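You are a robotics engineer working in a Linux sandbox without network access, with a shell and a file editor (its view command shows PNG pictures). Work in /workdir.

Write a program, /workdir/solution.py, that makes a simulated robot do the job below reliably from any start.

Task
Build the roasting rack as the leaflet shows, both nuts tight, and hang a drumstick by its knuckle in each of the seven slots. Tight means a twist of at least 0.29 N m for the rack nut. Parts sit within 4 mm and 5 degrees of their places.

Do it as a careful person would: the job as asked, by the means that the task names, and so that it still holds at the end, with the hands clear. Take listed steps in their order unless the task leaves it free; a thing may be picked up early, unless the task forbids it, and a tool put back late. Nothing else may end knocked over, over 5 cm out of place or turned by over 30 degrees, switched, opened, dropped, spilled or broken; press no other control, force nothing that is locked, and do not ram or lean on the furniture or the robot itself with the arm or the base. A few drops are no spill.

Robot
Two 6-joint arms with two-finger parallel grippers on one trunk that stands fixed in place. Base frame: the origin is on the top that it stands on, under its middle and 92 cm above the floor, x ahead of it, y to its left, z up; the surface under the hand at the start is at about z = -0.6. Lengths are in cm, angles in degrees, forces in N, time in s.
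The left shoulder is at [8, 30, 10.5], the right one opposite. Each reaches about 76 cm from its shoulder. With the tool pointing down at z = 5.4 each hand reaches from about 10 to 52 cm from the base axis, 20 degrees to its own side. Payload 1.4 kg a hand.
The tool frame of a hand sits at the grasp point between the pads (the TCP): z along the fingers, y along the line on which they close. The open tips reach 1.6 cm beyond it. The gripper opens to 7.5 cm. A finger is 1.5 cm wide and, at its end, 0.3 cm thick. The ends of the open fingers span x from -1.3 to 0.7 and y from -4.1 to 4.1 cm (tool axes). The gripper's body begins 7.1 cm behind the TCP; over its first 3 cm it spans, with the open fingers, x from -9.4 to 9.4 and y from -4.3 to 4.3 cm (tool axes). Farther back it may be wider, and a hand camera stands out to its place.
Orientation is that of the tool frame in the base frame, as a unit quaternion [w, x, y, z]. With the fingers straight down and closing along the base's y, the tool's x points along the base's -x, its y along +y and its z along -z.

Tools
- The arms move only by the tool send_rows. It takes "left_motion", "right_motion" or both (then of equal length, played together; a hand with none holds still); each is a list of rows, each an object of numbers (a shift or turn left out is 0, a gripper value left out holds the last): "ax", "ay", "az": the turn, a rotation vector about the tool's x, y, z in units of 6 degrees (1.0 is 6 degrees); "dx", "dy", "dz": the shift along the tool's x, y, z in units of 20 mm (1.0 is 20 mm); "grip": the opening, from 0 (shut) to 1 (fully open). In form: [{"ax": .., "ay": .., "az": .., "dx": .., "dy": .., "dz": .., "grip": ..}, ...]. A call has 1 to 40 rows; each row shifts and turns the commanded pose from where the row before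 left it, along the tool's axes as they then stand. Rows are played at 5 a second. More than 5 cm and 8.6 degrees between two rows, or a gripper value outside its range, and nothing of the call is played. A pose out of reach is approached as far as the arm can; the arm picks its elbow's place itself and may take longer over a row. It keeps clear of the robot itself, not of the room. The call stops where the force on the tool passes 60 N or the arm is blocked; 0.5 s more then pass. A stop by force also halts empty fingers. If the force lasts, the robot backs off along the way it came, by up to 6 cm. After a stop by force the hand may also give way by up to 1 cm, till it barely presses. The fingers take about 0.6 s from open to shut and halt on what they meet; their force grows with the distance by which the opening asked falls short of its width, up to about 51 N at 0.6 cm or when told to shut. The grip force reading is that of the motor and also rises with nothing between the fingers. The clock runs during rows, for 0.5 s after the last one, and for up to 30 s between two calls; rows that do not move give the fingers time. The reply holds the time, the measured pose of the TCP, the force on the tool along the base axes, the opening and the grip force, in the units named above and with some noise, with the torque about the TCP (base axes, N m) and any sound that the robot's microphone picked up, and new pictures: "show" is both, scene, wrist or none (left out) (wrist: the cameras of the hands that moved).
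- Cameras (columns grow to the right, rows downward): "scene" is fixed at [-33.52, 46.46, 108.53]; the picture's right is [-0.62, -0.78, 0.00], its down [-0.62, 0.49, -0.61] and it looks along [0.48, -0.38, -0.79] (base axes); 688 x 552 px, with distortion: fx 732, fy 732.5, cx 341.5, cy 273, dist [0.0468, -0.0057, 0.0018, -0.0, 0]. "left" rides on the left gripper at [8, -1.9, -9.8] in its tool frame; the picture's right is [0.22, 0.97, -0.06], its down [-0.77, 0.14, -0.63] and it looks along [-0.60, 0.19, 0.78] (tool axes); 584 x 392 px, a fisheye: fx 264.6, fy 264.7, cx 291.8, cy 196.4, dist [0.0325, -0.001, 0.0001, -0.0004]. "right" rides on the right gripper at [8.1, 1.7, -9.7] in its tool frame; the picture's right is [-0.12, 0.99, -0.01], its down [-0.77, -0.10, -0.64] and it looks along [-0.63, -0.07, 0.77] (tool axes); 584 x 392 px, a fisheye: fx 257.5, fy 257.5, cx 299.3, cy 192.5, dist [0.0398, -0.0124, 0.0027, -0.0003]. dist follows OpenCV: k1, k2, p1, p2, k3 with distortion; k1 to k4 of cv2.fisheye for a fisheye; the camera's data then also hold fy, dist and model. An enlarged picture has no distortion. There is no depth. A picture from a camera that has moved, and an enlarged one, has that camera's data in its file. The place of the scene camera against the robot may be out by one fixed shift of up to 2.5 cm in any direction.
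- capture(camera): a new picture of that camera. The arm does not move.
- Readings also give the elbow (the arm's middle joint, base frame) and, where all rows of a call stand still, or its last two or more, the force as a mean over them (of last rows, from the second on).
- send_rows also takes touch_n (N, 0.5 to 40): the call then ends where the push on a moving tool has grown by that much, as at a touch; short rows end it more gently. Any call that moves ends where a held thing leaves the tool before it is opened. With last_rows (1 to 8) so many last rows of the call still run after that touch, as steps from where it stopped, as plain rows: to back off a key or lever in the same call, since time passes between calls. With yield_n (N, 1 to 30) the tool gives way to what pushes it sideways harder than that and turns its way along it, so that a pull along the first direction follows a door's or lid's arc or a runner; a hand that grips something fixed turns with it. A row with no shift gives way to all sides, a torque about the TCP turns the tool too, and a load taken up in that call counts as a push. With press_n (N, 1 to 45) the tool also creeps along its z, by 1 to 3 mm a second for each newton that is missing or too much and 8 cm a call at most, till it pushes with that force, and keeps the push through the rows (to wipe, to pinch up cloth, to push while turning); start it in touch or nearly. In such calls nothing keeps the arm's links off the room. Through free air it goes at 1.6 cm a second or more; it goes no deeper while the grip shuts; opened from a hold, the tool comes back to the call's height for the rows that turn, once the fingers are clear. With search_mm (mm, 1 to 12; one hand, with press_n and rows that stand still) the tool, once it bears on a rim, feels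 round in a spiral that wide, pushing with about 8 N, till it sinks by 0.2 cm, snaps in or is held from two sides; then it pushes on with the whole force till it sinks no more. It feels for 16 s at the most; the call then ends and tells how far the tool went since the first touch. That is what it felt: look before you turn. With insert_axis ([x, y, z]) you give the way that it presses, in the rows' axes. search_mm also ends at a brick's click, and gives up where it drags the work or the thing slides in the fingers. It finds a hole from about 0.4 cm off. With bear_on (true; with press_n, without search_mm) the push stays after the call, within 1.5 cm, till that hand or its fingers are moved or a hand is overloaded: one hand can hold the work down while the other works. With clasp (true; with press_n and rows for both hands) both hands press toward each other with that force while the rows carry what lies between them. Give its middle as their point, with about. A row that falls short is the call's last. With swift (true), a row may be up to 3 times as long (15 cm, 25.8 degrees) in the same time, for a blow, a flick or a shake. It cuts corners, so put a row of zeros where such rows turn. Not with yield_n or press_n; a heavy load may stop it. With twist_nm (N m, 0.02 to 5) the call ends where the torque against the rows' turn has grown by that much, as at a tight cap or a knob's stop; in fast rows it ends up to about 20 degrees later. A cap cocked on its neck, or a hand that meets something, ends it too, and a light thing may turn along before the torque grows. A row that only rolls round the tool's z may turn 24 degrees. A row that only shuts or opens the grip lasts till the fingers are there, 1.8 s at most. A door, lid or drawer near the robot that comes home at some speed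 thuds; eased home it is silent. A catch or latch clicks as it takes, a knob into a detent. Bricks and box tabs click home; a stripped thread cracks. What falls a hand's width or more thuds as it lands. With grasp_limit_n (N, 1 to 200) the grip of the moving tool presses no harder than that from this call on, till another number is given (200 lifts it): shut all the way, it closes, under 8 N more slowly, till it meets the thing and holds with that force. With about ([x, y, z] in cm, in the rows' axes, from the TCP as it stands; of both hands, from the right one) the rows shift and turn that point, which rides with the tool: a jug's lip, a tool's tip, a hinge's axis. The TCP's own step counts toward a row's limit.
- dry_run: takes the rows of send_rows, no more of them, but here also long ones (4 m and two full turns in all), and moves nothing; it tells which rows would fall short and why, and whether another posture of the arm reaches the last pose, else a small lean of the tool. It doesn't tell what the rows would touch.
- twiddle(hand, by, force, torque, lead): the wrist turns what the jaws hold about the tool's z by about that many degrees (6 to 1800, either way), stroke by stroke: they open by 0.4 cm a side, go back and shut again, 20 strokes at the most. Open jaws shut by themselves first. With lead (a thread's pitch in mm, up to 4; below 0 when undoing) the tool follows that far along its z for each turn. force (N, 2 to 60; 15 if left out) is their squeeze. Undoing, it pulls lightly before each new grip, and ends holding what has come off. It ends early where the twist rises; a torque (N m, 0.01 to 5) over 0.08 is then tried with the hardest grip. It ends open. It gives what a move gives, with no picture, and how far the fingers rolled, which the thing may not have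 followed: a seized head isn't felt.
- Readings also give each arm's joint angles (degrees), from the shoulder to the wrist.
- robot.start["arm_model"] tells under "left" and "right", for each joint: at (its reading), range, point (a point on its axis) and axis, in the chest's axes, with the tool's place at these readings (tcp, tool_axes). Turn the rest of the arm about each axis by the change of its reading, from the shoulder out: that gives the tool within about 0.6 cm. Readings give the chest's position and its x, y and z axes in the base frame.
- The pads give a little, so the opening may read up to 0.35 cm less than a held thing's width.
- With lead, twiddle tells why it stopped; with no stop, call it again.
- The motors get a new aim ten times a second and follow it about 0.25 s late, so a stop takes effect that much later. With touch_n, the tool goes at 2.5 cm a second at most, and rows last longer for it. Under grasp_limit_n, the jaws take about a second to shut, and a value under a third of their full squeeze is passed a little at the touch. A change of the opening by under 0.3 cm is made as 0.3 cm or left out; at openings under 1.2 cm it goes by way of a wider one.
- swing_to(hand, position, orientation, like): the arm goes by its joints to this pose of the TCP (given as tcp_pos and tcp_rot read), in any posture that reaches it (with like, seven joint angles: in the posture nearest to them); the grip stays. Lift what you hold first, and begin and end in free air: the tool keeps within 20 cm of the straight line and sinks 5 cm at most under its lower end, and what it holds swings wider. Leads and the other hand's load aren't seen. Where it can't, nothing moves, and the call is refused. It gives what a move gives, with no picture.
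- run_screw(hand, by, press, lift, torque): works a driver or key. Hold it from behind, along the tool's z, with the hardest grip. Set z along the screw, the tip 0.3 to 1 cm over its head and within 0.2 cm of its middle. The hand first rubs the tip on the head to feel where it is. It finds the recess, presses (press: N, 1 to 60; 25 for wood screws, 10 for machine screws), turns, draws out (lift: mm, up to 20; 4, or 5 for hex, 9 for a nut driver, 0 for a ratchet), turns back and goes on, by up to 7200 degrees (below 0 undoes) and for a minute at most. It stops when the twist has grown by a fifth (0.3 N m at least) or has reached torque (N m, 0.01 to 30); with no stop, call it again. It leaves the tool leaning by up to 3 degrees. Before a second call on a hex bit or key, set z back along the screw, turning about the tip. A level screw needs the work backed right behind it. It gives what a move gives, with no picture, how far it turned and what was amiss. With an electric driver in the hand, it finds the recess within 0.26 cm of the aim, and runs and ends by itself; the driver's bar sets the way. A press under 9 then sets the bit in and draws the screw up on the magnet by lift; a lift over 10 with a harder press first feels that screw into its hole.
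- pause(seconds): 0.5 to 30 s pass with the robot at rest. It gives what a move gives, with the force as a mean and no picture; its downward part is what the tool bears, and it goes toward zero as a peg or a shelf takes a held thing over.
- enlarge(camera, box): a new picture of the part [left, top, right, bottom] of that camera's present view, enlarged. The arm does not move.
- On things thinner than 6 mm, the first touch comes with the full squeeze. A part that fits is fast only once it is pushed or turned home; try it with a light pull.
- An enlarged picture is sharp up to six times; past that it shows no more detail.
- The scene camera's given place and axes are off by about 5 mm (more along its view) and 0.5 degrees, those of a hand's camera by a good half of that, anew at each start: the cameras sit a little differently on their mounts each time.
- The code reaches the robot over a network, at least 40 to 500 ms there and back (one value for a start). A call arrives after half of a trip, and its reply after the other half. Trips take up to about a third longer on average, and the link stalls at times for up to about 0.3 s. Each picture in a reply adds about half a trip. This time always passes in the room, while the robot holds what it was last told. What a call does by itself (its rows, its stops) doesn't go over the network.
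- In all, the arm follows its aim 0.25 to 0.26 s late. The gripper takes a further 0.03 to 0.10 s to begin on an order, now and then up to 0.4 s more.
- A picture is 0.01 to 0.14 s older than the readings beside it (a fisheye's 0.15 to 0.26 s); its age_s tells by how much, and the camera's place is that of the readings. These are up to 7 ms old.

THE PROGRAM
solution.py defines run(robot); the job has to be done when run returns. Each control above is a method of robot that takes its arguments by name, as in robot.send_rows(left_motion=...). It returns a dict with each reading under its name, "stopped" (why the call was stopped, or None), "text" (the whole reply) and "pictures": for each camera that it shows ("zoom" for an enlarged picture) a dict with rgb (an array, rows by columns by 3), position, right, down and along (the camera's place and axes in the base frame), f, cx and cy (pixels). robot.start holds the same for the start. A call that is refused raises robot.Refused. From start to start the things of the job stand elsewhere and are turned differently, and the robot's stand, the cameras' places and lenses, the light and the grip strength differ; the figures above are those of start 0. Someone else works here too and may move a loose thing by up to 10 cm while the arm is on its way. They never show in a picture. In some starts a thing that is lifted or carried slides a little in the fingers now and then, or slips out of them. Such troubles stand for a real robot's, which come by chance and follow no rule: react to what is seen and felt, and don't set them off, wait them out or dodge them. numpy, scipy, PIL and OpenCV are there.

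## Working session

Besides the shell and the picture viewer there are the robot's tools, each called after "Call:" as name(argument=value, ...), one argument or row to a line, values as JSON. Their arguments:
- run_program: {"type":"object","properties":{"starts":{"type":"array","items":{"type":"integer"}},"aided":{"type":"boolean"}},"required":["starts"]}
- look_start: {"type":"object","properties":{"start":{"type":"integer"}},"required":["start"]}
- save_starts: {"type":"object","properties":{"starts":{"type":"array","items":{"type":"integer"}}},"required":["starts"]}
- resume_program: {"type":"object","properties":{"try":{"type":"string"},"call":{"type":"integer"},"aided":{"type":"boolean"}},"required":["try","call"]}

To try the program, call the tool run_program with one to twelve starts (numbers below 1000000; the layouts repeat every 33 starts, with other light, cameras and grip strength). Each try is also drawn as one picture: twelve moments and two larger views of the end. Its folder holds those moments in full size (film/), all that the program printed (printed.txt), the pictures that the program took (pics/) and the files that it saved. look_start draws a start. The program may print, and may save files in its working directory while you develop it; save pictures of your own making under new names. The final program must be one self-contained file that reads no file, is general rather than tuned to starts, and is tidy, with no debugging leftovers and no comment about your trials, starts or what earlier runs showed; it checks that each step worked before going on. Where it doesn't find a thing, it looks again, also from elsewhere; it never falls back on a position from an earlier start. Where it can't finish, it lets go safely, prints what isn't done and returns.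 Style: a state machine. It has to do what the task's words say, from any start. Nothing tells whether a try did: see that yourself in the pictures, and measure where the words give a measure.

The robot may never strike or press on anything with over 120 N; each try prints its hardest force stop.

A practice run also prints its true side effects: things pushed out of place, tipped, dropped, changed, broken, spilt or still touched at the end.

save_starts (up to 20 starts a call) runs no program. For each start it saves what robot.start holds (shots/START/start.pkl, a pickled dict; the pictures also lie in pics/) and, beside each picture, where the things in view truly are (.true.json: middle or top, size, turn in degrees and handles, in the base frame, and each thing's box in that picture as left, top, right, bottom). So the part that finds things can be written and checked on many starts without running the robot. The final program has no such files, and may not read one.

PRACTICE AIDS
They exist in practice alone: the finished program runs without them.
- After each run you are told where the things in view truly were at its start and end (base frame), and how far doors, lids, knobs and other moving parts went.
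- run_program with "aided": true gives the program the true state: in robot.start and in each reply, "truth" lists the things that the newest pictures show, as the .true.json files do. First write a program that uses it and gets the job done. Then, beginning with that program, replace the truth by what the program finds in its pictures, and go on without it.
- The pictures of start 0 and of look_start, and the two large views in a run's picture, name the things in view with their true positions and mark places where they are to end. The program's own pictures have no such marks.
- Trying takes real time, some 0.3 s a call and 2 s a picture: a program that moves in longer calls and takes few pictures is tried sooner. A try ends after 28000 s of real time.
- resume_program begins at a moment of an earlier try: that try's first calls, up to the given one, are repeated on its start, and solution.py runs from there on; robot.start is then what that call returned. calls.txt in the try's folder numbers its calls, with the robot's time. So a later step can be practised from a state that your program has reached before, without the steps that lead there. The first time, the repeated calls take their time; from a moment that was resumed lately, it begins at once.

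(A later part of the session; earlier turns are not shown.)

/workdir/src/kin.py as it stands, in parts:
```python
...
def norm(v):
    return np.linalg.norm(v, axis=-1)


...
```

View /tmp/m.png

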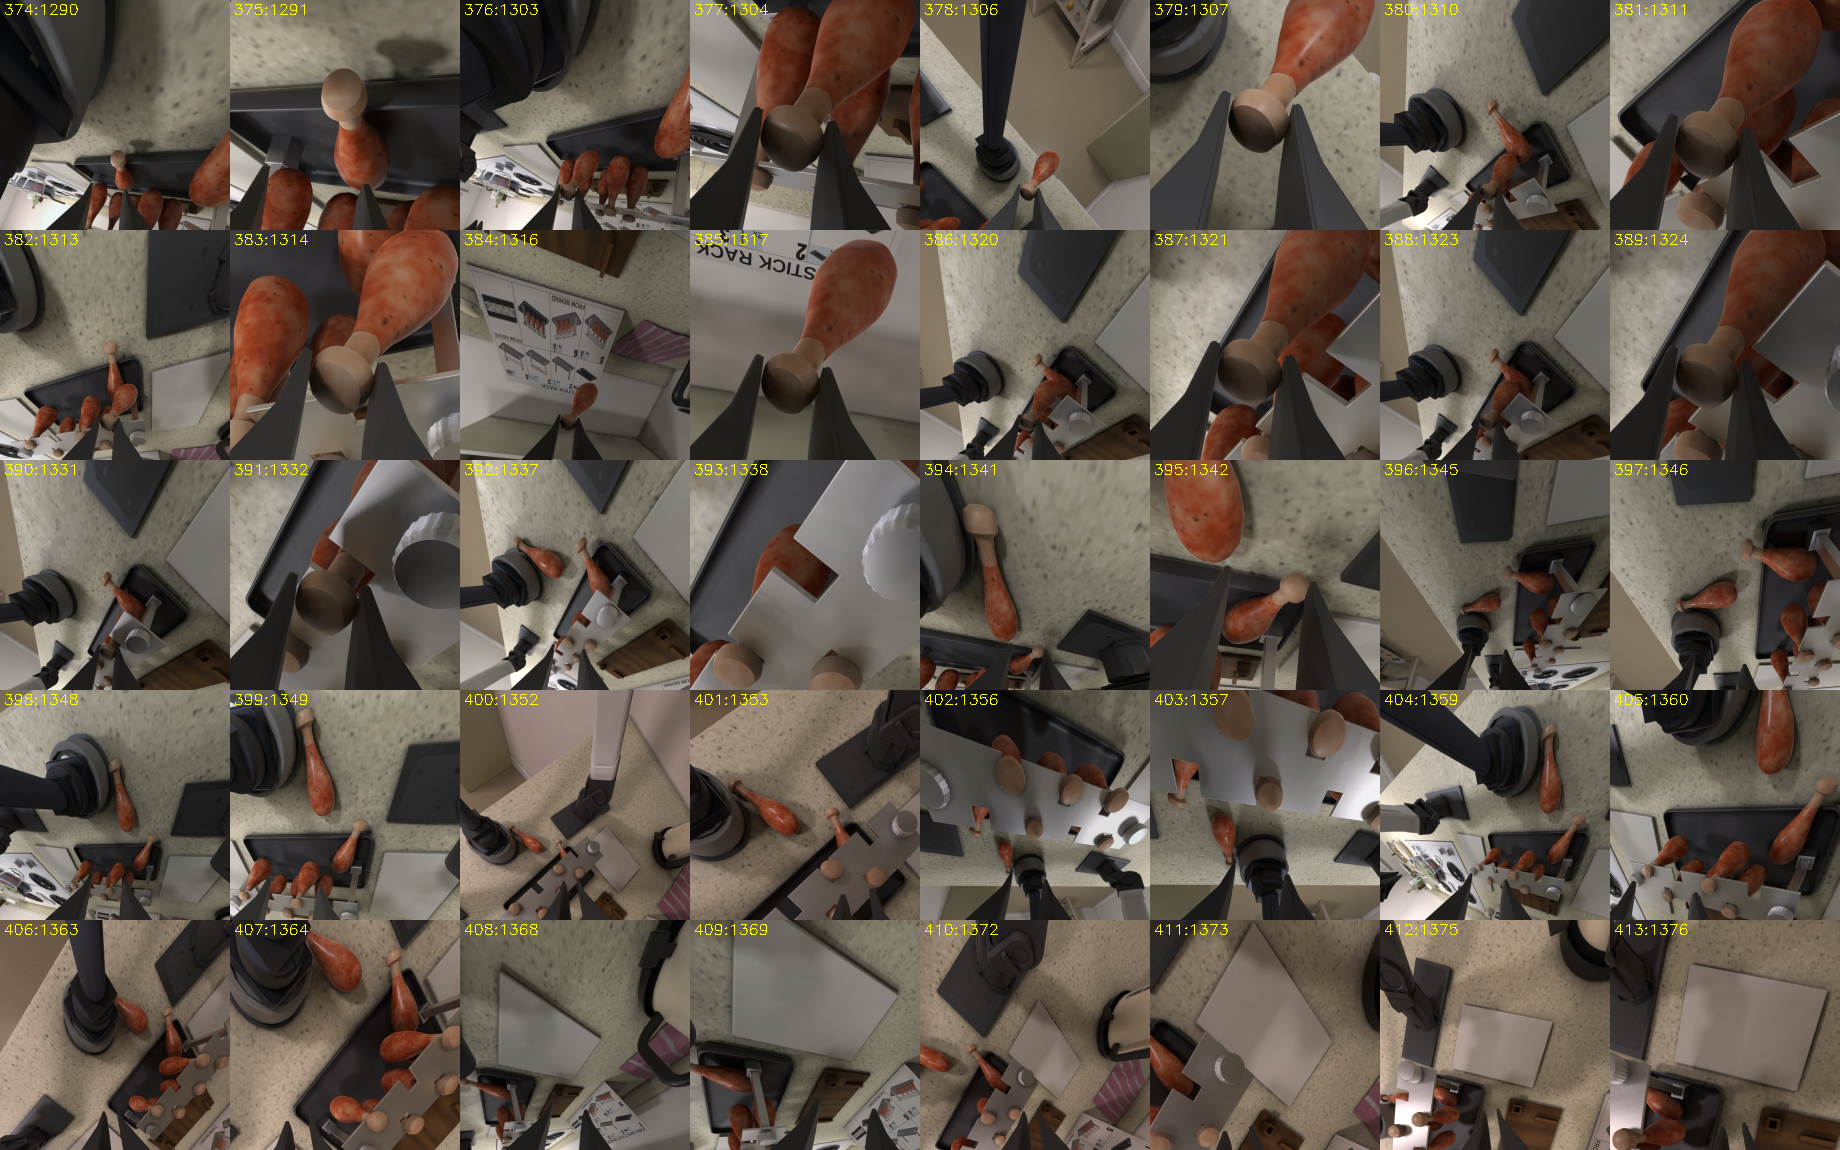

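```bash
cd /workdir && cat > tru2.py <<'E'
# true end offsets against the rail: name, rail middle x y, nuts a,b (give axis and scale), then drumstick middles; also the nut-frame maximum
import numpy as np,sys
np.set_printoptions(precision=2,suppress=True,linewidth=200)
for l in sys.stdin:
    v=l.split(); d=np.array(v[1:],float).reshape(-1,2); m,a,b=d[:3]
    if a[1]<b[1]: a,b=b,a
    L=np.linalg.norm(b-a); s=L/24.2; ex=(b-a)/L; R=np.c_[ex,[-ex[1],ex[0]]]
    nom=np.array([(5.8*(k-1.5),-1.9) for k in range(4)]+[(5.8*(k-1),1.9) for k in range(3)])*s
    r=(d[3:]-m)@R; k=np.linalg.norm(r[:,None]-nom,axis=2).argmin(1); o=np.argsort(k); e=(r-nom[k])[o]; e2=e+(m-(a+b)/2)@R
    print(v[0],len(set(k)),'rail %.2f nuts %.2f'%(np.linalg.norm(e,axis=1).max(),np.linalg.norm(e2,axis=1).max()),'s %.2f'%s,'out',e[:,1]*np.sign(nom[k][o,1]),'along',e[:,0])
E
python tru2.py <<'E'
200 18.0 -15.3 16.8 -3.6 19.1 -27.0 15.9 -12.6 19.3 -9.6 16.2 -18.5 16.9 -23.8 15.3 -7.0 19.7 -15.2 20.1 -20.8
201 23.0 -5.4 24.4 7.7 21.8 -18.5 25.0 -5.6 25.6 0.7 22.1 4.1 24.4 -11.8 20.5 -8.2 21.3 -2.0 20.2 -14.5
202 24.7 -3.7 26.0 8.1 23.4 -15.4 23.5 -0.6 27.2 1.6 23.9 5.0 26.6 -3.9 22.7 -6.3 21.9 -12.0 25.6 -9.5
203 23.4 -0.8 22.1 10.9 24.6 -12.4 20.7 7.3 24.6 4.9 25.7 -6.2 22.0 -3.7 22.4 -9.4
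206 22.3 -7.2 24.5 4.7 20.2 -19.1 21.1 -4.1 22.2 1.7 25.1 -1.8 23.9 -7.5 22.8 -13.2 19.0 -15.3 20.2 -9.7
208 25.2 -3.8 25.5 7.4 25.0 -15.1 27.1 1.5 23.6 4.4 23.6 -1.1 26.8 -4.0 26.7 -9.2 23.5 -6.3 23.1 -12.0
211 25.0 -1.2 25.2 10.8 24.8 -13.0 23.2 1.7 23.5 7.5 27.0 4.5 23.2 -4.0 26.7 -1.3 22.9 -9.6 26.8 -6.9
212 27.2 -11.0 25.0 0.7 29.5 -22.7 29.1 -10.6 23.8 -2.9 28.1 -5.0 25.1 -8.5 26.2 -14.1 27.0 -19.7 30.1 -16.3
219 27.0 -7.6 23.9 4.2 30.1 -19.2 24.7 -5.1 27.5 -1.6 22.8 0.3 30.2 -12.6 28.5 -7.0 27.4 -16.4 25.8 -10.9
220 21.3 -12.7 21.2 -0.6 21.2 -24.7 23.2 -7.0 23.2 -18.4 19.6 -4.0 19.3 -15.6 19.2 -9.9 23.1 -12.6 19.5 -21.3
205 21.5 -11.9 21.4 1.2 21.6 -24.8 19.4 -15.0 23.3 -5.4 23.3 -18.3 19.4 -21.1 19.4 -2.6 19.3 -8.7 23.4 -11.8
207 18.1 -15.2 15.2 -2.8 20.9 -27.5 14.4 -6.7 15.6 -12.6 18.4 -8.7 18.1 -24.5 16.7 -18.6 19.7 -14.8 21.2 -20.7
213 21.2 -17.6 22.4 -4.9 20.2 -30.3 23.6 -11.6 20.1 -8.3 23.1 -17.7 18.2 -26.6 22.5 -23.9 19.8 -14.4 19.1 -20.6
214 23.1 -19.6 26.3 -6.9 19.6 -32.2 20.6 -22.1 23.8 -10.1 25.1 -20.1 26.5 -14.1 23.4 -26.1 22.1 -16.0 19.0 -28.1
222 28.1 -21.3 26.1 -9.5 30.3 -33.1 24.7 -12.9 25.9 -18.7 26.9 -24.4 30.1 -21.0 31.1 -26.6 28.0 -30.1
224 24.2 -20.9 22.3 -9.4 25.9 -32.4 21.0 -12.9 22.6 -24.0 25.0 -15.0 22.1 -18.4 25.8 -20.7 23.4 -29.5 26.9 -26.1
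226 22.8 -1.8 22.1 10.4 23.7 -14.1 24.2 4.2 20.9 1.0 20.6 6.9 21.6 -10.7 25.1 -7.6 21.3 -4.8 24.6 -1.7
227 26.4 -7.3 25.0 4.0 28.0 -18.6 27.3 -1.7 28.1 -7.0 23.7 0.6 24.4 -4.7 25.9 -15.6 25.2 -10.2 28.8 -12.5
230 21.6 -32.6 23.0 -19.9 20.0 -45.1 24.3 -26.8 20.7 -23.3 23.3 -32.7 19.7 -29.3 18.3 -41.3 19.0 -35.3 22.6 -38.8
E
python - <<'E'
import glob,re,numpy as np
num=lambda s:[float(x) for x in re.findall(r'-?\d+\.?\d*(?:e-?\d+)?',s)]
R=[]
for f in sorted(glob.glob('/workdir/runs/03[789]_*/out.txt')+glob.glob('/workdir/runs/04[012]_*/out.txt')):
    t=None; held=None
    for l in open(f):
        if '] upright' in l: t=num(l)
        if '] held' in l: held=num(l)
        if '] hung' in l and held: v=num(l); R.append((abs(t[3]),f[14:-8],held[2],abs(held[-2]),abs(v[4]))); held=None
        if 'TROUBLE' in l and held: R.append((abs(t[3]),f[14:-8],held[2],abs(held[-2]),9)); held=None
R.sort(reverse=True); print(len(R))
for r in R[:14]: print(r)
print([r for r in R if r[4]>2.35])
E
```

```text
200 7 rail 0.32 nuts 0.29 s 0.97 out [ 0.03 -0.02  0.26  0.08  0.01 -0.14 -0.29] along [-0.07 -0.07  0.19 -0.1   0.09  0.07  0.04]
201 7 rail 0.25 nuts 0.27 s 1.09 out [-0.23 -0.04  0.14 -0.18 -0.08 -0.06 -0.04] along [ 0.1  -0.06 -0.12 -0.13 -0.02  0.   -0.08]
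202 7 rail 0.34 nuts 0.33 s 0.98 out [-0.1  -0.32 -0.15  0.01  0.05  0.05 -0.32] along [-0.06 -0.12 -0.03  0.06  0.12 -0.01 -0.  ]
203 5 rail 0.16 nuts 0.18 s 0.97 out [-0.02 -0.14  0.07 -0.04 -0.13] along [ 0.08 -0.07  0.02  0.08 -0.  ]
206 7 rail 0.34 nuts 0.39 s 1.00 out [-0.22 -0.17 -0.28 -0.09 -0.1  -0.27 -0.34] along [-0.05  0.06 -0.06 -0.14 -0.02  0.01  0.02]
208 7 rail 0.23 nuts 0.24 s 0.93 out [ 0.01 -0.11 -0.12  0.15  0.01 -0.16 -0.15] along [-0.07  0.03 -0.16  0.15  0.05  0.16 -0.03]
211 7 rail 0.25 nuts 0.24 s 0.98 out [-0.22 -0.02 -0.12  0.09  0.04 -0.17  0.03] along [-0.12 -0.02 -0.02 -0.12 -0.03  0.07 -0.04]
212 7 rail 0.30 nuts 0.25 s 0.98 out [-0.06 -0.28 -0.3  -0.03  0.15  0.07 -0.02] along [-0.03  0.   -0.   -0.06 -0.01 -0.03  0.04]
219 7 rail 0.36 nuts 0.34 s 1.00 out [ 0.14 -0.32  0.1  -0.03  0.12 -0.3  -0.09] along [-0.01 -0.1  -0.02 -0.09  0.13 -0.2  -0.15]
220 7 rail 0.23 nuts 0.29 s 1.00 out [-0.19  0.21  0.11 -0.09  0.01 -0.09  0.01] along [-0.04  0.09  0.01 -0.06  0.08 -0.1  -0.08]
205 7 rail 0.34 nuts 0.41 s 1.07 out [-0.01  0.13  0.08  0.13 -0.19 -0.14 -0.29] along [ 0.03 -0.1  -0.03 -0.16 -0.25 -0.09  0.18]
207 7 rail 0.34 nuts 0.34 s 1.05 out [-0.3  -0.14  0.14  0.1  -0.24 -0.34 -0.21] along [-0.   -0.06 -0.04 -0.05 -0.19 -0.03 -0.02]
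213 7 rail 0.33 nuts 0.32 s 1.05 out [-0.1  -0.33 -0.17  0.21 -0.13 -0.1  -0.16] along [-0.   -0.01  0.11  0.06 -0.07 -0.06  0.05]
214 7 rail 0.30 nuts 0.46 s 1.08 out [-0.3  -0.17 -0.28 -0.27 -0.18  0.01 -0.1 ] along [ 0.05 -0.09 -0.08 -0.14  0.09 -0.03 -0.07]
222 6 rail 0.25 nuts 0.28 s 0.99 out [-0.01 -0.17 -0.16 -0.24  0.14  0.14] along [-0.25 -0.07 -0.03  0.03  0.06 -0.  ]
224 7 rail 0.29 nuts 0.24 s 0.96 out [ 0.1  -0.14  0.23  0.29 -0.13 -0.22  0.04] along [-0.03 -0.    0.03  0.   -0.13  0.05 -0.02]
226 7 rail 0.30 nuts 0.25 s 1.01 out [-0.3  -0.21 -0.24 -0.15 -0.14 -0.12 -0.01] along [ 0.    0.02 -0.05 -0.02 -0.01  0.02  0.05]
227 7 rail 0.22 nuts 0.26 s 0.94 out [-0.15 -0.15 -0.22 -0.2  -0.16 -0.07 -0.1 ] along [ 0.01 -0.11 -0.02 -0.03  0.03 -0.07  0.01]
230 7 rail 0.31 nuts 0.19 s 1.05 out [ 0.    0.28  0.27  0.26  0.   -0.29 -0.27] along [-0.   -0.01 -0.05 -0.09  0.   -0.1  -0.04]
324
(0.33, '037_start128', 1.38, 1.88, 2.32)
(0.32, '039_start135', 1.43, 1.59, 9)
(0.29, '037_start123', 1.0, 1.66, 2.06)
(0.28, '042_start177', 1.34, 1.55, 1.69)
(0.28, '039_start121', 1.01, 1.63, 1.81)
(0.27, '041_start152', 1.11, 1.68, 1.78)
(0.27, '038_start125', 1.1, 1.72, 2.01)
(0.27, '038_start125', 0.4, 1.88, 1.94)
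(0.27, '037_start123', 1.31, 1.65, 1.67)
(0.27, '037_start123', 0.4, 1.82, 1.73)
(0.24, '042_start182', 1.26, 1.8, 1.71)
(0.24, '042_start172', 1.09, 1.64, 1.53)
(0.24, '038_start131', 1.16, 1.84, 1.72)
(0.23, '042_start176', 1.31, 1.74, 1.96)
[(0.32, '039_start135', 1.43, 1.59, 9), (0.01, '042_start171', 0.99, 1.85, 2.43)]
```

```bash
cd /workdir && cat src/plan.py
```

```text
# ------------------------------------------------------------------- grasps
TIP, PAD_MIDDLE, PAD_HALF = 1.6, -0.15, 0.85
WIDTHS = {"post": POST_WIDTH, "rail": SLOT_PITCH - 2 * SLOT_HALF, "nut": 2 * NUT_RADIUS, "knuckle": 2 * KNUCKLE_RADIUS, "drumstick": 3.9}
SPANS, BRACING_SPAN, HANGING_SPAN = {"post": 4.0, "rail": 5.25, "nut": 4.6, "knuckle": 4.2, "drumstick": 5.5}, 1.1, 3.6
HANGING_PLACE, HANGING_WAY, HANGING_LAG = 1.88, ((3.3, 1.4), (2.1, 1.2), (0, 0.7), (0, 4)), 15

HOPELESS, SKEWS = -5, range(-36, 37, 12)
Plan = collections.namedtuple("Plan", "merit arm part grasp goal")
Turning = collections.namedtuple("Turning", "merit end grasp high low brace")


def best(choices):
    return max(choices, key=lambda choice: choice.merit)


def share_out(table, urgency=1):
    """One plan from each row and column of a table, such that their merits add up best."""
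    merits = np.multiply([[plan.merit for plan in row] for row in table], urgency)
    return [table[i][j] for i, j in zip(*optimize.linear_sum_assignment(merits, maximize=True))]


def leaning(yaw, lean, spot, depth):
    """Tool poses that lean from straight down, the camera's side sinking, with the spot so deep between the tips."""
    R = turn(Z, yaw) @ turn(Y, -np.asarray(lean, float)) @ DOWN
    return pose(R, spot - R[..., 0] * PAD_MIDDLE - R[..., 2] * (TIP - np.asarray(depth)[..., None]))


def lean_of(up):
    """The lean at which this direction of the tool points upward."""
    return math.degrees(math.atan2(-up[0], -up[2]))


def plumb(yaw, up):
    """A tool pose with this yaw in which this direction of the tool points upward."""
    tool = leaning(yaw, lean_of(up), np.zeros(3), 0.0)
    return pose(turn(unit(np.cross(tool[:3, 1], Z)), math.degrees(math.asin(up[1])))) @ tool


def tip_depth(height, lean):
    """How deep a spot at this height over a floor can lie between tips that lean so far."""
    return (height - PAD_HALF * abs(np.sin(np.radians(lean)))) / np.cos(np.radians(lean))


def nut_grasps(yaw, lean, scale):
    return leaning(yaw, lean, Z * 1.15 * scale, tip_depth(1.15 * scale - 0.2, lean))


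def lowest_tip(tools, span):
    x, y = combinations((PAD_MIDDLE - PAD_HALF, PAD_MIDDLE + PAD_HALF), (-span / 2, span / 2))
    return (tools[..., 2, :2] @ (x, y)).min(-1) + tools[..., 2, 2:] @ (TIP, 1)


def underside(part, T):
    return (T[..., 2, :3] @ part.balls[:, :3].T - part.balls[:, 3]).min(-1) + T[..., 2, 3]


def footing(part, T):
    """The point of the floor under the middle of a part that rests at T."""
    return np.r_[apply(T, part.balls[:, :3].mean(0))[:2], underside(part, T)]


def spun(part, R, places, step=30):
    """Poses in which a part, tilted like R and turned any way round, rests with its middle on one of these places."""
    poses = pose(turn(Z, range(0, 360, step)) @ R) @ pose(p=-part.balls[:, :3].mean(0))
    return np.concatenate([shifted(poses, place - np.outer(underside(part, poses), Z)) for place in places])


def stopovers(room, part, tray):
    """Free poses in which a part can be set down to be taken anew; a nut that has tipped gets nearer to upright."""
    if part.kind == "rail":
        yaw, x, along = combinations([*range(45, 136, 15), *range(-135, -44, 15)], (-5, 0, 5), (-4.5, -2, 0, 2, 4.5))
        stops = tray.at(0, 0, TRAY_RIM + RAIL_THICKNESS) @ pose(turn(Z, yaw), np.outer(x, X)) @ pose(p=np.outer(along, X))
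        holders = inv(stops)[:, :2] @ np.transpose([post.homes[0][:, 3] for post in room.fitted("post")])
        return room.vacant(part, stops[(abs(holders) > RAIL_HALF[:, None] * part.scale + 2).any(1).all(1)], [tray])
    homes = [p.homes[0] for p in room.all(part.kind) if p.homes]
    if part.kind == "drumstick" and part.homes:
        return room.vacant(part, np.concatenate([spun(part, T[:3, :3], [footing(part, T)], 180) for T in homes]))
    places = [footing(part, T) for T in [part.T, *homes]]
    if part.kind == "drumstick":
        return room.vacant(part, spun(part, part.T[:3, :3], [*places, *ring(5, 4, places[0])], 45))
    R = turn(Y, 90 * (part.T[2, 2] < -0.5)) if part.kind == "nut" else part.T[:3, :3]
    return room.vacant(part, spun(part, R, [*places, tray.at(0, 0, TRAY_FLOOR)[:3, 3]]))


def across(drumstick, along, side, lean, roll, skew):
    """Tool poses that close across a lying drumstick, so far along it."""
    T, depth = drumstick.T, tip_depth(0.95 * drumstick.scale - abs(roll) / 70, lean)
    spots = pose(turn(Z, skew) @ turn(T[:3, 2], roll), apply(T, np.outer(along, drumstick.scale * Z)))
    return spots @ leaning(heading(np.outer(side, T[:3, 2])), lean, np.zeros(3), depth)


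def grasps(part):
    """Tool poses, in the frame of a resting part, by which it can be carried, and what speaks against each."""
    T, s, floor = part.T, part.scale, underside(part, part.T)
    if part.kind == "post":
        yaw, lean, height = combinations(range(0, 360, 90), (-110, -90, *range(-50, 61, 10), 90, 110), (4, 7.5, 10.5, 12.3))
        picks = T @ leaning(yaw, lean, np.outer(height, Z * s), 1.4)
        against = abs(lean - 10) / 300 + np.clip((abs(lean) - 40) / 25, 0, 0.7) + 99 * ((abs(lean) <= 60) & (height < 10))
    elif part.kind == "drumstick":
        side, lean, roll, skew = combinations((1, -1), range(-70, 71, 10), range(-40, 41, 10), (-20, 0, 20))
        picks, against = across(part, -7.0, side, lean, roll, skew), abs(lean) / 200 + abs(roll) / 100 + abs(skew) / 40
    elif part.kind == "nut":
        yaw, lean = combinations(range(0, 360, 30), range(-180, 180, 10))
        picks = T @ leaning(yaw, lean, Z * 1.15 * s, 0.9)
        against = abs(picks[:, 2, 1]) + abs(picks[:, 2, 0]) / 4
    else:
        yaw, lean, tab = combinations((90, -90), range(0, 51, 10), (-1, 0, 1))
        spots = np.c_[tab * SLOT_PITCH / 2, np.where(tab, 2.35, -2.35), np.full(len(tab), -RAIL_THICKNESS / 2)]
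        picks, raised = T @ leaning(yaw, lean, spots * s, tip_depth(1.1 * s, lean)), T[2, 3] > 1.5
        floor, against = floor * (not raised), 0.1 * abs(tab) + (abs(lean - 25) / 200 if raised else lean / 5)
    return inv(T) @ shifted(picks, np.outer(np.maximum(floor + 0.08 - lowest_tip(picks, WIDTHS[part.kind]), 0), Z)), against


def before(part, picks, share=1.0):
    """Where the hand stands just before it closes in, or this share of the way there."""
    return shifted(picks, share * (-6 * picks[..., :3, 2] if part.kind == "post" else 4.5 * Z))


def way_out(room, point, gap=9):
    """The level shift that takes a point from under the rail to so far from its middle line."""
    for rail in room.fitted("rail"):
        x, y, _ = apply(inv(rail.T), point)
        return rail.T[:3, 1] * (1, 1, 0) * np.sign(y) * (gap - abs(y)) * (abs(x) < 15 and abs(y) < 9)
    return np.zeros(3)


def raising(room, part, by):
    """The hand's first shifts with a part that it holds by that place, before it lifts it straight up.

    A knuckle raises its drumstick about the thick end or, close to an arm's foot or to the rack, draws it along."""
    T, radius, shares = part.T, (8.4 + KNUCKLE_MIDDLE) * part.scale, np.linspace(0, 1, 12)
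    if by != "knuckle":
        out = way_out(room, part.at(0, 0, -7)[:3, 3], 13) * (by == "drumstick")
        return np.outer(np.minimum(6 * shares, 2), Z) + np.outer(shares ** 2, out) if out.any() else np.zeros((1, 3))
    arc, top = np.linspace(math.asin(np.clip(T[2, 2], 0, 0.93)), math.asin(0.93), 12), T[:3, 3] + radius * (Z - T[:3, 2])
    roomy = min(norm(T[:2, 3] - foot(hand)[:2]) for hand in SIDE) > 15 and not way_out(room, top).any()
    rises = radius * (np.outer(np.cos(arc) - np.cos(arc[0]), unit(T[:3, 2] * (1, 1, 0)) * roomy) + np.outer(np.sin(arc) - np.sin(arc[0]), Z))
    return rises + np.outer(shares, way_out(room, T[:3, 3] + rises[-1]))


def merit_of(comfort):
    """A grasp with little room counts as much worse, and one with none as hopeless."""
    return comfort - 3 * np.maximum(0.25 - comfort, 0) - 9 * (comfort <= 0)


def tip_gap(room, part, picks, spans):
    """How far the fingertips stay from the other parts in each of these tool poses, at any of these spans."""
    tips = np.vstack([finger_balls(span * part.scale)[:8] for span in spans])
    centres = tips[:, :3] @ picks[:, :3, :3].swapaxes(1, 2) + picks[:, None, :3, 3]
    return room.to_parts(centres, tips[:, 3], [part]).min(1)


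def pick_comfort(room, arm, part, picks, by):
    """How well the arm can close in on a part with each of these tool poses, shut its fingers and lift it."""
    rises = raising(room, part, by)
    then = [*rises[5::3], rises[-1] + 4 * Z] * (len(rises) > 1)
    stages = [before(part, picks, share) for share in (0, 1, 0.33, 0.67)] + [shifted(picks, shift) for shift in then]
    comfort = room.comfort(arm, stages, SPANS[by] * part.scale, [part], give=np.repeat((0, 35), (4, len(then))))
    return np.minimum(comfort, 0.4 + 1.5 * tip_gap(room, part, picks, np.linspace(WIDTHS[by], SPANS[by], 3)))


def plan_carry(room, arm, part, goals, rise, worth=0.0):
    """The grasp and the goal that suit best for setting a part down from so far above."""
    if arm.load:
        holds, against, comfort = inv(arm.hold)[None], np.zeros(1), np.ones(1)
    else:
        holds, against = grasps(part)
        holds, against = holds[against < 9], against[against < 9]
        comfort = pick_comfort(room, arm, part, part.T @ holds, part.kind)
    comfort = np.repeat(comfort[:, None], len(goals), 1)
    live = np.nonzero(comfort > 0)
    ends = goals[live[1]] @ holds[live[0]]
    comfort[live] = np.minimum(comfort[live], room.comfort(arm, [ends, shifted(ends, rise * Z)], WIDTHS[part.kind] + 1, [part]))
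    merit = merit_of(comfort) + worth - (against + room.whim(part, len(holds)))[:, None]
    k, goal = np.unravel_index(merit.argmax(), merit.shape)
    return Plan(merit.max(), arm, part, holds[k], goals[goal])


def stroke(room, arm, seat, grasp, skip):
    """The widest range of turns about a nut's axis, highest first, that the arm can make with this grasp."""
    yaws, run, longest = np.arange(0, -720, -10), [], []
    poses = seat @ pose(turn(Z, yaws[:36])) @ grasp
    comfort = room.comfort(arm, [shifted(poses, Z * rise) for rise in (0.3, 1.0)], SPANS["nut"], skip)
    for yaw, free in zip(yaws, np.tile(comfort > 0.08, 2)):
        run = run + [yaw] if free else []
        longest = max(longest, run, key=len)
    return (longest[0], longest[-1]) if longest else (0, 0)


def bracing(room, helper, rail, x, beside):
    """A pose, in the rail's frame, in which a hand bears on the rail away from the nut at x and from the arm beside it."""
    along, yaw, lean = combinations(-np.sign(x) * SLOT_PITCH * np.array([0.25, 0.75, 1.25]), range(0, 360, 30), range(-20, 61, 10))
    braces = leaning(yaw, lean, np.outer(along, X * rail.scale), tip_depth(0, lean))
    comfort = room.comfort(helper, [shifted(rail.T @ braces, Z * rise) for rise in (0.5, 3)], BRACING_SPAN, [], beside)
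    merit = merit_of(np.minimum(comfort, 0.6)) + abs(along) / 40 - abs(lean - 10) / 200
    return braces[merit.argmax()] if merit.max() > -0.2 else None


def turning(room, arm, rail, x, lean):
    """How an arm can turn a nut at this end of the rail with this lean, if possible while the other hand braces the rack."""
    seat, grasp, ways = rail.at(x, 0, 0), nut_grasps(0, lean, rail.scale), []
    top, bottom = stroke(room, arm, seat, grasp, [nut for nut in room.all("nut") if nut.seat == x])
    for high, low in {(top, bottom), (top, max(top - 110, bottom)), (min(bottom + 110, top), bottom)}:
        poses = seat @ pose(turn(Z, np.linspace(high, low, 6)), 0.5 * Z) @ grasp
        brace = bracing(room, arm.other, rail, x, arm.angles(poses)) if high - low > 20 else None
        merit = merit_of(min((high - low - 20) / 140, 0.5)) + min(high - low, 170) / 250 - abs(lean - 15) / 100
        ways.append(Turning(merit + (-0.7 if brace is None else 0.5), x, grasp, high, low, brace))
    return best(ways)


def plan_nut(room, arm, nut, ways):
    """How an arm would take a nut; the goal is the way in which it would turn it."""
    def plan(way):
        if arm.load or nut.seat:
            return Plan(way.merit + room.whim(nut), arm, nut, None, way)
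        turns = pose(turn(Z, np.arange(0, 360, 15))) @ way.grasp
        comfort = pick_comfort(room, arm, nut, nut.T @ turns, "nut") if nut.T[2, 2] > 0.5 else np.full(len(turns), 10 * nut.T[2, 2] - 10)
        comfort += 0.1 * np.maximum(np.minimum(np.roll(comfort, 2), np.roll(comfort, -2)), 0)
        return Plan(way.merit + merit_of(min(comfort.max(), 0.6)) + room.whim(nut), arm, nut, turns[comfort.argmax()], way)

    return best(map(plan, ways))


def knuckle_spot(rail, slot, out, up):
    """Where a knuckle's middle is, so far out of its slot and above the rail."""
    return rail.at(slot[0], slot[1] * (HANGING_PLACE + out), KNUCKLE_MIDDLE + up)[:3, 3]


def hanging_ways(room, arm, rail, slot, skip=()):
    """Yaws and leans with which the hand can bring a knuckle into a slot, and the merit of each."""
    yaw, lean = combinations(np.arange(0, 360, 15), range(-20, 46, 5))
    poses = [leaning(yaw + heading(rail.T[:3, 1]), lean, knuckle_spot(rail, slot, *step), 0.8) for step in HANGING_WAY]
    merit = merit_of(np.minimum(room.comfort(arm, poses, 3.4, skip), 0.6)) - 0.2 * abs(np.sin(np.radians(yaw)))
    return yaw + heading(rail.T[:3, 1]), lean, merit - abs(lean - 12) / 200 + np.minimum(lean, 0) / 80


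def plan_reseat(room, arm, rail, part):
    """How an arm can take a hanging knuckle with the low corners of its pads, which stay above the rail."""
    yaw, lean, merit = hanging_ways(room, arm, rail, part.seat, [part])
    sine, cosine = np.sin(np.radians(lean)), np.cos(np.radians(lean))
    inset = (KNUCKLE_MIDDLE * part.scale - 0.2) / (abs(sine) + 0.7 * cosine)
    aside = pose(p=np.outer(np.copysign(PAD_HALF - inset, -sine), X))
    picks = leaning(yaw, lean, part.at(0, 0, KNUCKLE_MIDDLE)[:3, 3], 0.7 * inset) @ aside
    merit += np.minimum(tip_gap(room, part, picks, [HANGING_SPAN]) - 0.3, 0) + room.whim(part, len(merit))
    return Plan(merit.max(), arm, part, inv(part.T) @ picks[merit.argmax()], part.seat)


def knuckle_picks(room, arm, part):
    """Tool poses that take a loose drumstick, the leans at which it will then hang straight, and the merit of each."""
    if part.upright():
        yaw, lean, side, roll, skew = combinations(range(0, 360, 30), range(-10, 41, 10), [0], [0], [0])
        picks = leaning(yaw, lean, part.at(0, 0, KNUCKLE_MIDDLE)[:3, 3], 0.9)
    else:
        side, lean, roll, skew = combinations((1, -1), range(-60, 61, 10), range(-24, 25, 8), SKEWS if part.homes or part.failures else [0])
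        picks = across(part, KNUCKLE_MIDDLE, side, lean, roll, skew)
    comfort = pick_comfort(room, arm, part, picks, "knuckle")
    merit = merit_of(np.minimum(comfort, 0.6)) - abs(lean) / 200 - np.maximum(abs(lean - 5) - 35, 0) / 40 - abs(roll) / 25 - abs(skew) / 20
    return picks, lean + side * HANGING_LAG, merit + room.whim(part, len(merit))


def plan_drumstick(room, part, slots, ways):
    """For each slot, the best plan to hang this drumstick there; the hanging ways are given by arm and slot."""
    def plan(arm, slot):
        (poses, straight, here), (_, leans, there) = picks[arm], ways[arm, slot]
        merit = here + (there - abs(straight[:, None] - leans) / 80).max(1)
        return Plan(merit.max(), arm, part, inv(part.T) @ poses[merit.argmax()], slot)

    picks = {arm: knuckle_picks(room, arm, part) for arm in room.arms}
    return [best(plan(arm, slot) for arm in room.arms) for slot in slots]
```

```bash
cd /workdir && rm -rf src_r45_backup && cp -r src src_r46_backup && cp solution.py solution_r46.py; cat src/find.py; sed -n '/def overlap/,/def route/p' src/room.py | head -90
```

```text
# ---------------------------------------------------------------- searching
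CELL, COUNTER = 0.2, ((2, -75), (62, 55))
# The ways in which a part may rest, and how far it may be from them.
RESTS = {
    "rail": [(pose(p=Z * z), (0.2, 0.2, 0.4, 1, 1, 1)) for z in (2.2, 0.8)],
    "post": [(pose(p=Z * 0.5), (0.2, 0.2, 0.3, 0.1, 0.1, 23)), (pose(turn(Y, 90), (-7, 0, 1.1)), (0.4, 0.4, 0.5, 3, 3, 2))],
    "nut": [(pose(p=Z * 0.4), (0.2, 0.2, 0.4, 0, 0, 0)), (pose(turn(Y, 90), (-0.9, 0, 1.7)), (0.2, 0.2, 0.3, 0, 0, 8))],
    "drumstick": [(pose(turn(Y, 95), (4.5, 0, 1.9)), (0.3, 0.3, 0.4, 3, 3, 3)), (pose(turn(Y, 78), (4.5, 0, 3.7)), (0.4, 0.4, 0.5, 5, 5, 3)),
                  (pose(p=Z * 10.8), (0.5, 0.5, 0.3, 6, 6, 0))],
}


def trust(view, points):
    """How much a view counts at these points: the more, the nearer and the steeper it sees them."""
    shown = cv2.erode(view.shows(points).astype(np.uint8), np.ones((5, 5)))
    return np.float32(shown * view.eye[2] ** 4 / norm(points - view.eye) ** 6)


def peaks(score, count, apart):
    """Rows and columns of the highest summits that lie so many cm apart."""
    r, c = np.nonzero((score == ndimage.maximum_filter(score, int(2 * apart / CELL))) & (score > 0.1))
    return np.c_[r, c][np.argsort(-score[r, c])[:count]]


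def level_slopes(view, points):
    """A view's colour slopes on a level raster."""
    image = blur(sample(view.pixels.colours(), view.project(points)), 0.8)
    return np.dstack([cv2.Sobel(image, cv2.CV_32F, *d, scale=0.3) for d in ((1, 0), (0, 1))])


def level_matches(views, outline, rest, scale, count):
    """Poses in which an outline, as seen from above, lies best on the edges that the views agree on."""
    ends, cues = facing_edges(outline, scale, apply(inv(rest), 300 * Z))
    ends, cues = apply(rest, ends[::1 + len(ends) // 70]), cues[::1 + len(ends) // 70]
    points, slopes, weights = grid(*COUNTER, CELL, np.median(ends[..., 2])), 0, 1e-6
    for view in views:
        weight = trust(view, points)[..., None]
        slopes, weights = slopes + weight * level_slopes(view, points), weights + weight
    slopes, strengths, pad, (rows, cols) = slopes / weights, {}, int(16 / CELL), points.shape[:2]
    best, best_yaw = np.zeros((2, rows, cols), np.float32)
    for yaw in np.arange(0, 360, 20 / norm(ends[..., :2]).max()):
        turned, score = ends @ turn(Z, yaw).T, np.zeros_like(best)
        ways = np.round(heading(turned[:, 0] - turned[:, 1]) / 15) % 24
        for (c, r, _), way, cue in zip(np.round(turned.mean(1) / CELL).astype(int) + pad, ways, cues):
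            if (way, *cue) not in strengths:
                strengths[(way, *cue)] = np.pad(edge_strength(slopes, turn(Z, 15 * way)[:2, 0], cue), pad).astype(np.float32)
            score += strengths[(way, *cue)][r:r + rows, c:c + cols]
        best_yaw[score > best] = yaw
        best = np.maximum(best, score)
    return [pose(turn(Z, best_yaw[r, c]), points[r, c] * (1, 1, 0)) @ rest for r, c in peaks(best / len(ends), count, 2.2)]


def round_matches(views, rest, scale, count):
    """Poses at which the views show a nut's round top, which glints in some and looks dark in others."""
    points, score, weights = grid(*COUNTER, CELL, rest[2, 3] + NUT_HEIGHT * scale), 0, 2e-4
    for view in views:
        slopes, weight = level_slopes(view, points), trust(view, points)
        sides = [ndimage.shift(edge_strength(slopes, unit(np.cross(Z, spoke))[:2], np.zeros(3)), -spoke[1::-1], order=1)
                 for spoke in ring(1.2 * scale / CELL, 12, 0)]
        score, weights = score + weight * ndimage.maximum_filter(np.sqrt(sides).mean(0) ** 2, 3), weights + weight
    return [shifted(rest, points[r, c] * (1, 1, 0)) for r, c in peaks(score / weights, count, 2.2)]


def upright_matches(views, rest, count):
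    """Poses at which the views agree on the two sides of a thin upright bar."""
    floor, scores = grid(*COUNTER, CELL, 0), []
    for z in (4, 7, 10, 12.5):
        points, score, weights = floor + Z * z, 0, 0.3
        for view in views:
            shown = view.shows(points)
            p = points[shown]
            sight = unit(p - view.eye)
            along = unit(view.project(p + Z) - view.project(p))
            sides = [edge_strength(view.pixels.slopes(view.project(p + d * unit(np.cross(sight, Z))), 2), along, np.zeros(3)) for d in (-0.7, 0.7)]
            weight, both = np.zeros((2, *shown.shape))
            weight[shown], both[shown] = np.minimum(3 * norm(sight[:, :2]), 1) * (25 / norm(p - view.eye)) ** 2, np.minimum(*sides)
            score, weights = score + weight * both, weights + weight
        scores.append(score / weights)
    return [shifted(rest, floor[r, c]) for r, c in peaks(np.prod(scores, 0) ** (1 / len(scores)), count, 2.2)]


def red_matches(views, rest, count):
    """Poses at which the views agree on something red that rises from the counter."""
    floor, score, weights = grid(*COUNTER, CELL, 0), 0, 1e-4
    for view in views:
        redness = view.pixels.colours() @ np.float32(REDDER)
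        red = np.float32(redness > np.median(redness) + 0.15)
        for points in (floor + 2.5 * Z, floor + 5 * Z):
            score, weights = score + trust(view, points) * sample(red, view.project(points)), weights + trust(view, points)
    return [shifted(rest, floor[r, c]) for r, c in peaks(blur(score / weights, 5), count, 2.2)]


def best_views(views, points, count=5):
    """The views that show these points whole and largest."""
    return sorted(views, key=lambda v: -v.shows(points).mean() ** 2 * v.f / norm(points.mean(0) - v.eye))[:count]


def confirm(views, shape, guess, scale, spread, scale_spread=0.0):
    points = corners_of(shape, guess, scale)
    return Fit(OUTLINES[shape], best_views(views, points), guess, scale, pose(p=points.mean(0)), spread, scale_spread)


def find_tray(views):
    """Fits of the tray to pairs of sockets; their distance gives the scale of all parts."""
    sockets = [T[:3, 3] for T in level_matches(views, SOCKET, pose(), 1.0, 6)]
    return [confirm(views, "tray", pose(turn(Z, heading(a - b)), (a + b) / 2), norm(a - b) / (2 * SOCKET_X), (0.1, 0.1, 0, 0, 0, 0.5), 0.01)
            for a in sockets for b in sockets if a[1] < b[1] and abs(norm(a - b) / (2 * SOCKET_X) - 1) < 0.14]


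def find(views, kind, scale, count, fallen=False):
    """Fits of a kind of part at the places where it seems to be; one that may have fallen can rest in more ways."""
    fits = []
    for rest, spread in RESTS[kind] if fallen else RESTS[kind][:1]:
        if kind == "post" and rest[2, 2] > 0.7:
            shape, guesses = "standing post", upright_matches(views, rest, count)
        elif kind == "nut" and rest[2, 2] > 0.7:
            shape, guesses = kind, round_matches(views, rest, scale, count)
        elif kind == "drumstick" and rest[2, 2] > 0.7:
            shape, guesses = kind, red_matches(views, pose(p=rest[:3, 3] * scale), count)
        else:
            shape, guesses = kind, level_matches(views, OUTLINES[kind], rest, scale, count)
        if fallen:
            guesses = [confirm(views, shape, guess, scale, spread).T for guess in guesses]
        fits += [confirm(views, shape, guess, scale, spread) for guess in guesses]
    return fits


def swung(view, pivot, scale):
    """The pose, about its knuckle between the pads, in which a drumstick's meat covers most of what is redder than bone.

    Of poses that do so about equally, it is the straightest."""
    swing, tilt = combinations(range(-80, 121, 4), range(-24, 25, 3))
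    poses = pivot @ pose(turn(Y, swing) @ turn(X, 180 + tilt)) @ pose(p=-KNUCKLE_MIDDLE * scale * Z)
    points, normals = (v @ poses[:, :3, :3].swapaxes(1, 2) for v in ((MEAT[:, :3] + MEAT[:, 3:6]) * scale / 2, MEAT[:, 6:9]))
    points += poses[:, None, :3, 3]
    areas = np.maximum((normals * (view.eye - points)).sum(-1), 0) * norm(MEAT[:, 3:5]) / norm(view.eye - points) ** 3
    areas *= view.without([apply(pivot, np.vstack([ring(1.0, 8, Z * z) for z in (-0.5, 0.5)]))]).shows(points)
    meat, bone = (sample(view.pixels.colours() @ np.float32(REDDER), view.project(p)) for p in (points, apply(pivot, ring(0.4, 9, 0))))
    covered = (areas * np.clip((meat - np.median(bone) - 0.13) / 0.06, -1, 1)).sum(1)
    return poses[(np.maximum(covered, 1e-9) * np.exp(-0.6 * np.arccos(np.clip(poses[:, 2, 2], -1, 1)))).argmax()]


def relief(views, floor):
    """Heights of the tall things on a raster: at each cell the level at which the views' patterns agree best."""
    levels, greys, scores = np.arange(29.0), [blur(v.pixels.tones().mean(-1), 1.2) for v in views], []
    for z in levels:
        points, total, squares, count = floor + Z * z, 0, 0, 0
        for view, grey in zip(views, greys):
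            seen = np.float32((trust(view, points) > 0) & (norm(points - view.eye) < 3.2 * (view.eye[2] - z)))
            image = sample(grey, view.project(points))
            detail = image - blur(image, 2)
            detail *= seen / np.sqrt(blur(detail ** 2, 2.5) + 0.02 ** 2)
            total, squares, count = total + detail, squares + detail ** 2, count + seen
        scores.append(blur((total ** 2 - squares) / (count * (count - 1) + 4), 2))
    heights = levels[np.argmax(scores, 0)] * (np.max(scores, 0) > 0.35)
    patches = ndimage.label(heights > 6)[0]
    return heights * (patches > 0) * (np.bincount(patches.ravel())[patches] > 25)
    def overlap(self, part, T, skip):
        return -self.to_parts(apply(T, part.balls[:, :3]), part.balls[:, 3], [part, *skip]).min()

    def vacant(self, part, poses, skip=()):
        """Those of these poses in which there is room for a part."""
        centres, radii = np.array([apply(T, part.balls[:, :3]) for T in poses]), part.balls[:, 3]
        return poses[np.minimum(self.to_parts(centres, radii, [part, *skip]), self.to_surroundings(centres, radii)).min(1) > 0.7]

    def gaps(self, arm, q, span=None, skip=(), beside=None):
        """Gaps by row of joint angles, kind of obstacle and ball of the arm.

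        The other arm is at rest, or at all the angles given beside. A missing post or rack may stand anywhere.
        A sideways tilt, which would lever a dangling drumstick out of the fingers, counts as an obstacle."""
        def from_upper(shoulder):
            offsets = (centres - shoulder[:, None, :3, 3]) @ shoulder[:, :3, :3]
            return norm(offsets - np.clip(offsets, 0, UPPER * Z)) - radii - 5.6

        other, frames, (centres, radii) = arm.other, chain(arm.hand, q), arm.balls(q, span)
        beside = other.rest[None] if beside is None else beside
        (others, sizes), spare = other.balls(beside, FULL_OPENING), 3.5 if norm(beside - other.rest).max() <= 1 else 1
        apart = spatial.distance.cdist(centres.reshape(-1, 3), others.reshape(-1, 3)) - np.tile(sizes, len(others))
        apart = np.minimum(apart.min(1).reshape(len(q), -1) - radii - spare, from_upper(chain(other.hand, beside[:1])[1]))
        wrists = spatial.distance.cdist(frames[4][:, :3, 3], chain(other.hand, beside)[4][:, :3, 3]).min(1, keepdims=True)
        wrist_out = ((frames[5] - frames[0])[:, :3, 3] * frames[0][:, :3, 0]).sum(1)
        floor = POST_LENGTH + 2 if any(p.kind in ("post", "tray") for p in self.missing) else BOARD
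        itself = np.where(np.arange(len(radii)) < N_HAND_BALLS, from_upper(frames[1]), wrist_out[:, None] - 2)
        level = 7 - 20 * abs(frames[6][:, 2, 1:2]) * (span is None and arm.dangling)
        gaps = np.stack(np.broadcast_arrays(self.to_parts(centres, radii, [arm.load, *skip]), self.to_surroundings(centres, radii),
                                            centres[..., 2] - floor - radii, level, apart, wrists - WRISTS_APART, itself), 1)
        berths = [berth * (norm(centres[:, :N_HAND_BALLS] - place).mean(1) < 7) for place, berth in arm.refusals]
        gaps[:, -3:] -= np.max([np.zeros(len(q)), *berths], 0)[:, None, None]
        return gaps

    def note_refusal(self, arm):
        """The robot let the arm come no nearer to itself than this, so like poses of the hand get a wider berth."""
        known, arm.refusals = arm.refusals, []
        gap = self.gaps(arm, arm.q[None], beside=arm.other.aim[None])[0, -3:].min()
        arm.refusals = [*known, (arm.balls(arm.q)[0][:N_HAND_BALLS], np.clip(gap + 1, 0, 4))]

    def clearance(self, arm, q):
        return self.gaps(arm, q).min((1, 2))

    def comfort(self, arm, stages, span, skip, beside=None, give=0):
        """From 0 (barely) to 1 (easily), or below 0: how well the arm can take each choice of pose in all its stages.

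        In a stage with give, the joints may fall short by so many degrees."""
        angles = [arm.angles(poses) for poses in stages]
        comfort = np.minimum((slack(np.array(angles)).T + give).min(1) / 12, 1)
        for q in angles:
            live = comfort > 0
            if live.any():
                gaps = self.gaps(arm, q[live], span, skip, beside).min(1)
                gaps[:, :len(TIP_ALLOWANCE)] += TIP_ALLOWANCE
                comfort[live] = np.minimum(comfort[live], gaps.min(1) / 1.5)
        return comfort

    def roomy(self, arm, poses):
        """Joint angles for those of these poses that lie in free air, and their indices."""
        q = arm.angles(poses)
        k = np.nonzero(slack(q) > 2)[0]
        k = k[self.clearance(arm, q[k]) > 2.5] if len(k) else k
        return q[k], k

    def route(self, arm, goal):
```

```bash
cd /workdir && cmp solution.py solution_r46.py && echo same && wc -l solution.py && python -c "import ast;ast.parse(open('solution.py').read());print('parses')" && grep -n -E "open\(|np\.load|pickle|imread|imwrite|truth|\.save\(" solution.py | head -20; ls runs | tail -12
```

```text
same
2451 solution.py
parses
045_start219
045_start220
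046_start198
046_start205
046_start207
046_start213
046_start214
046_start222
046_start224
046_start226
046_start227
046_start230
```

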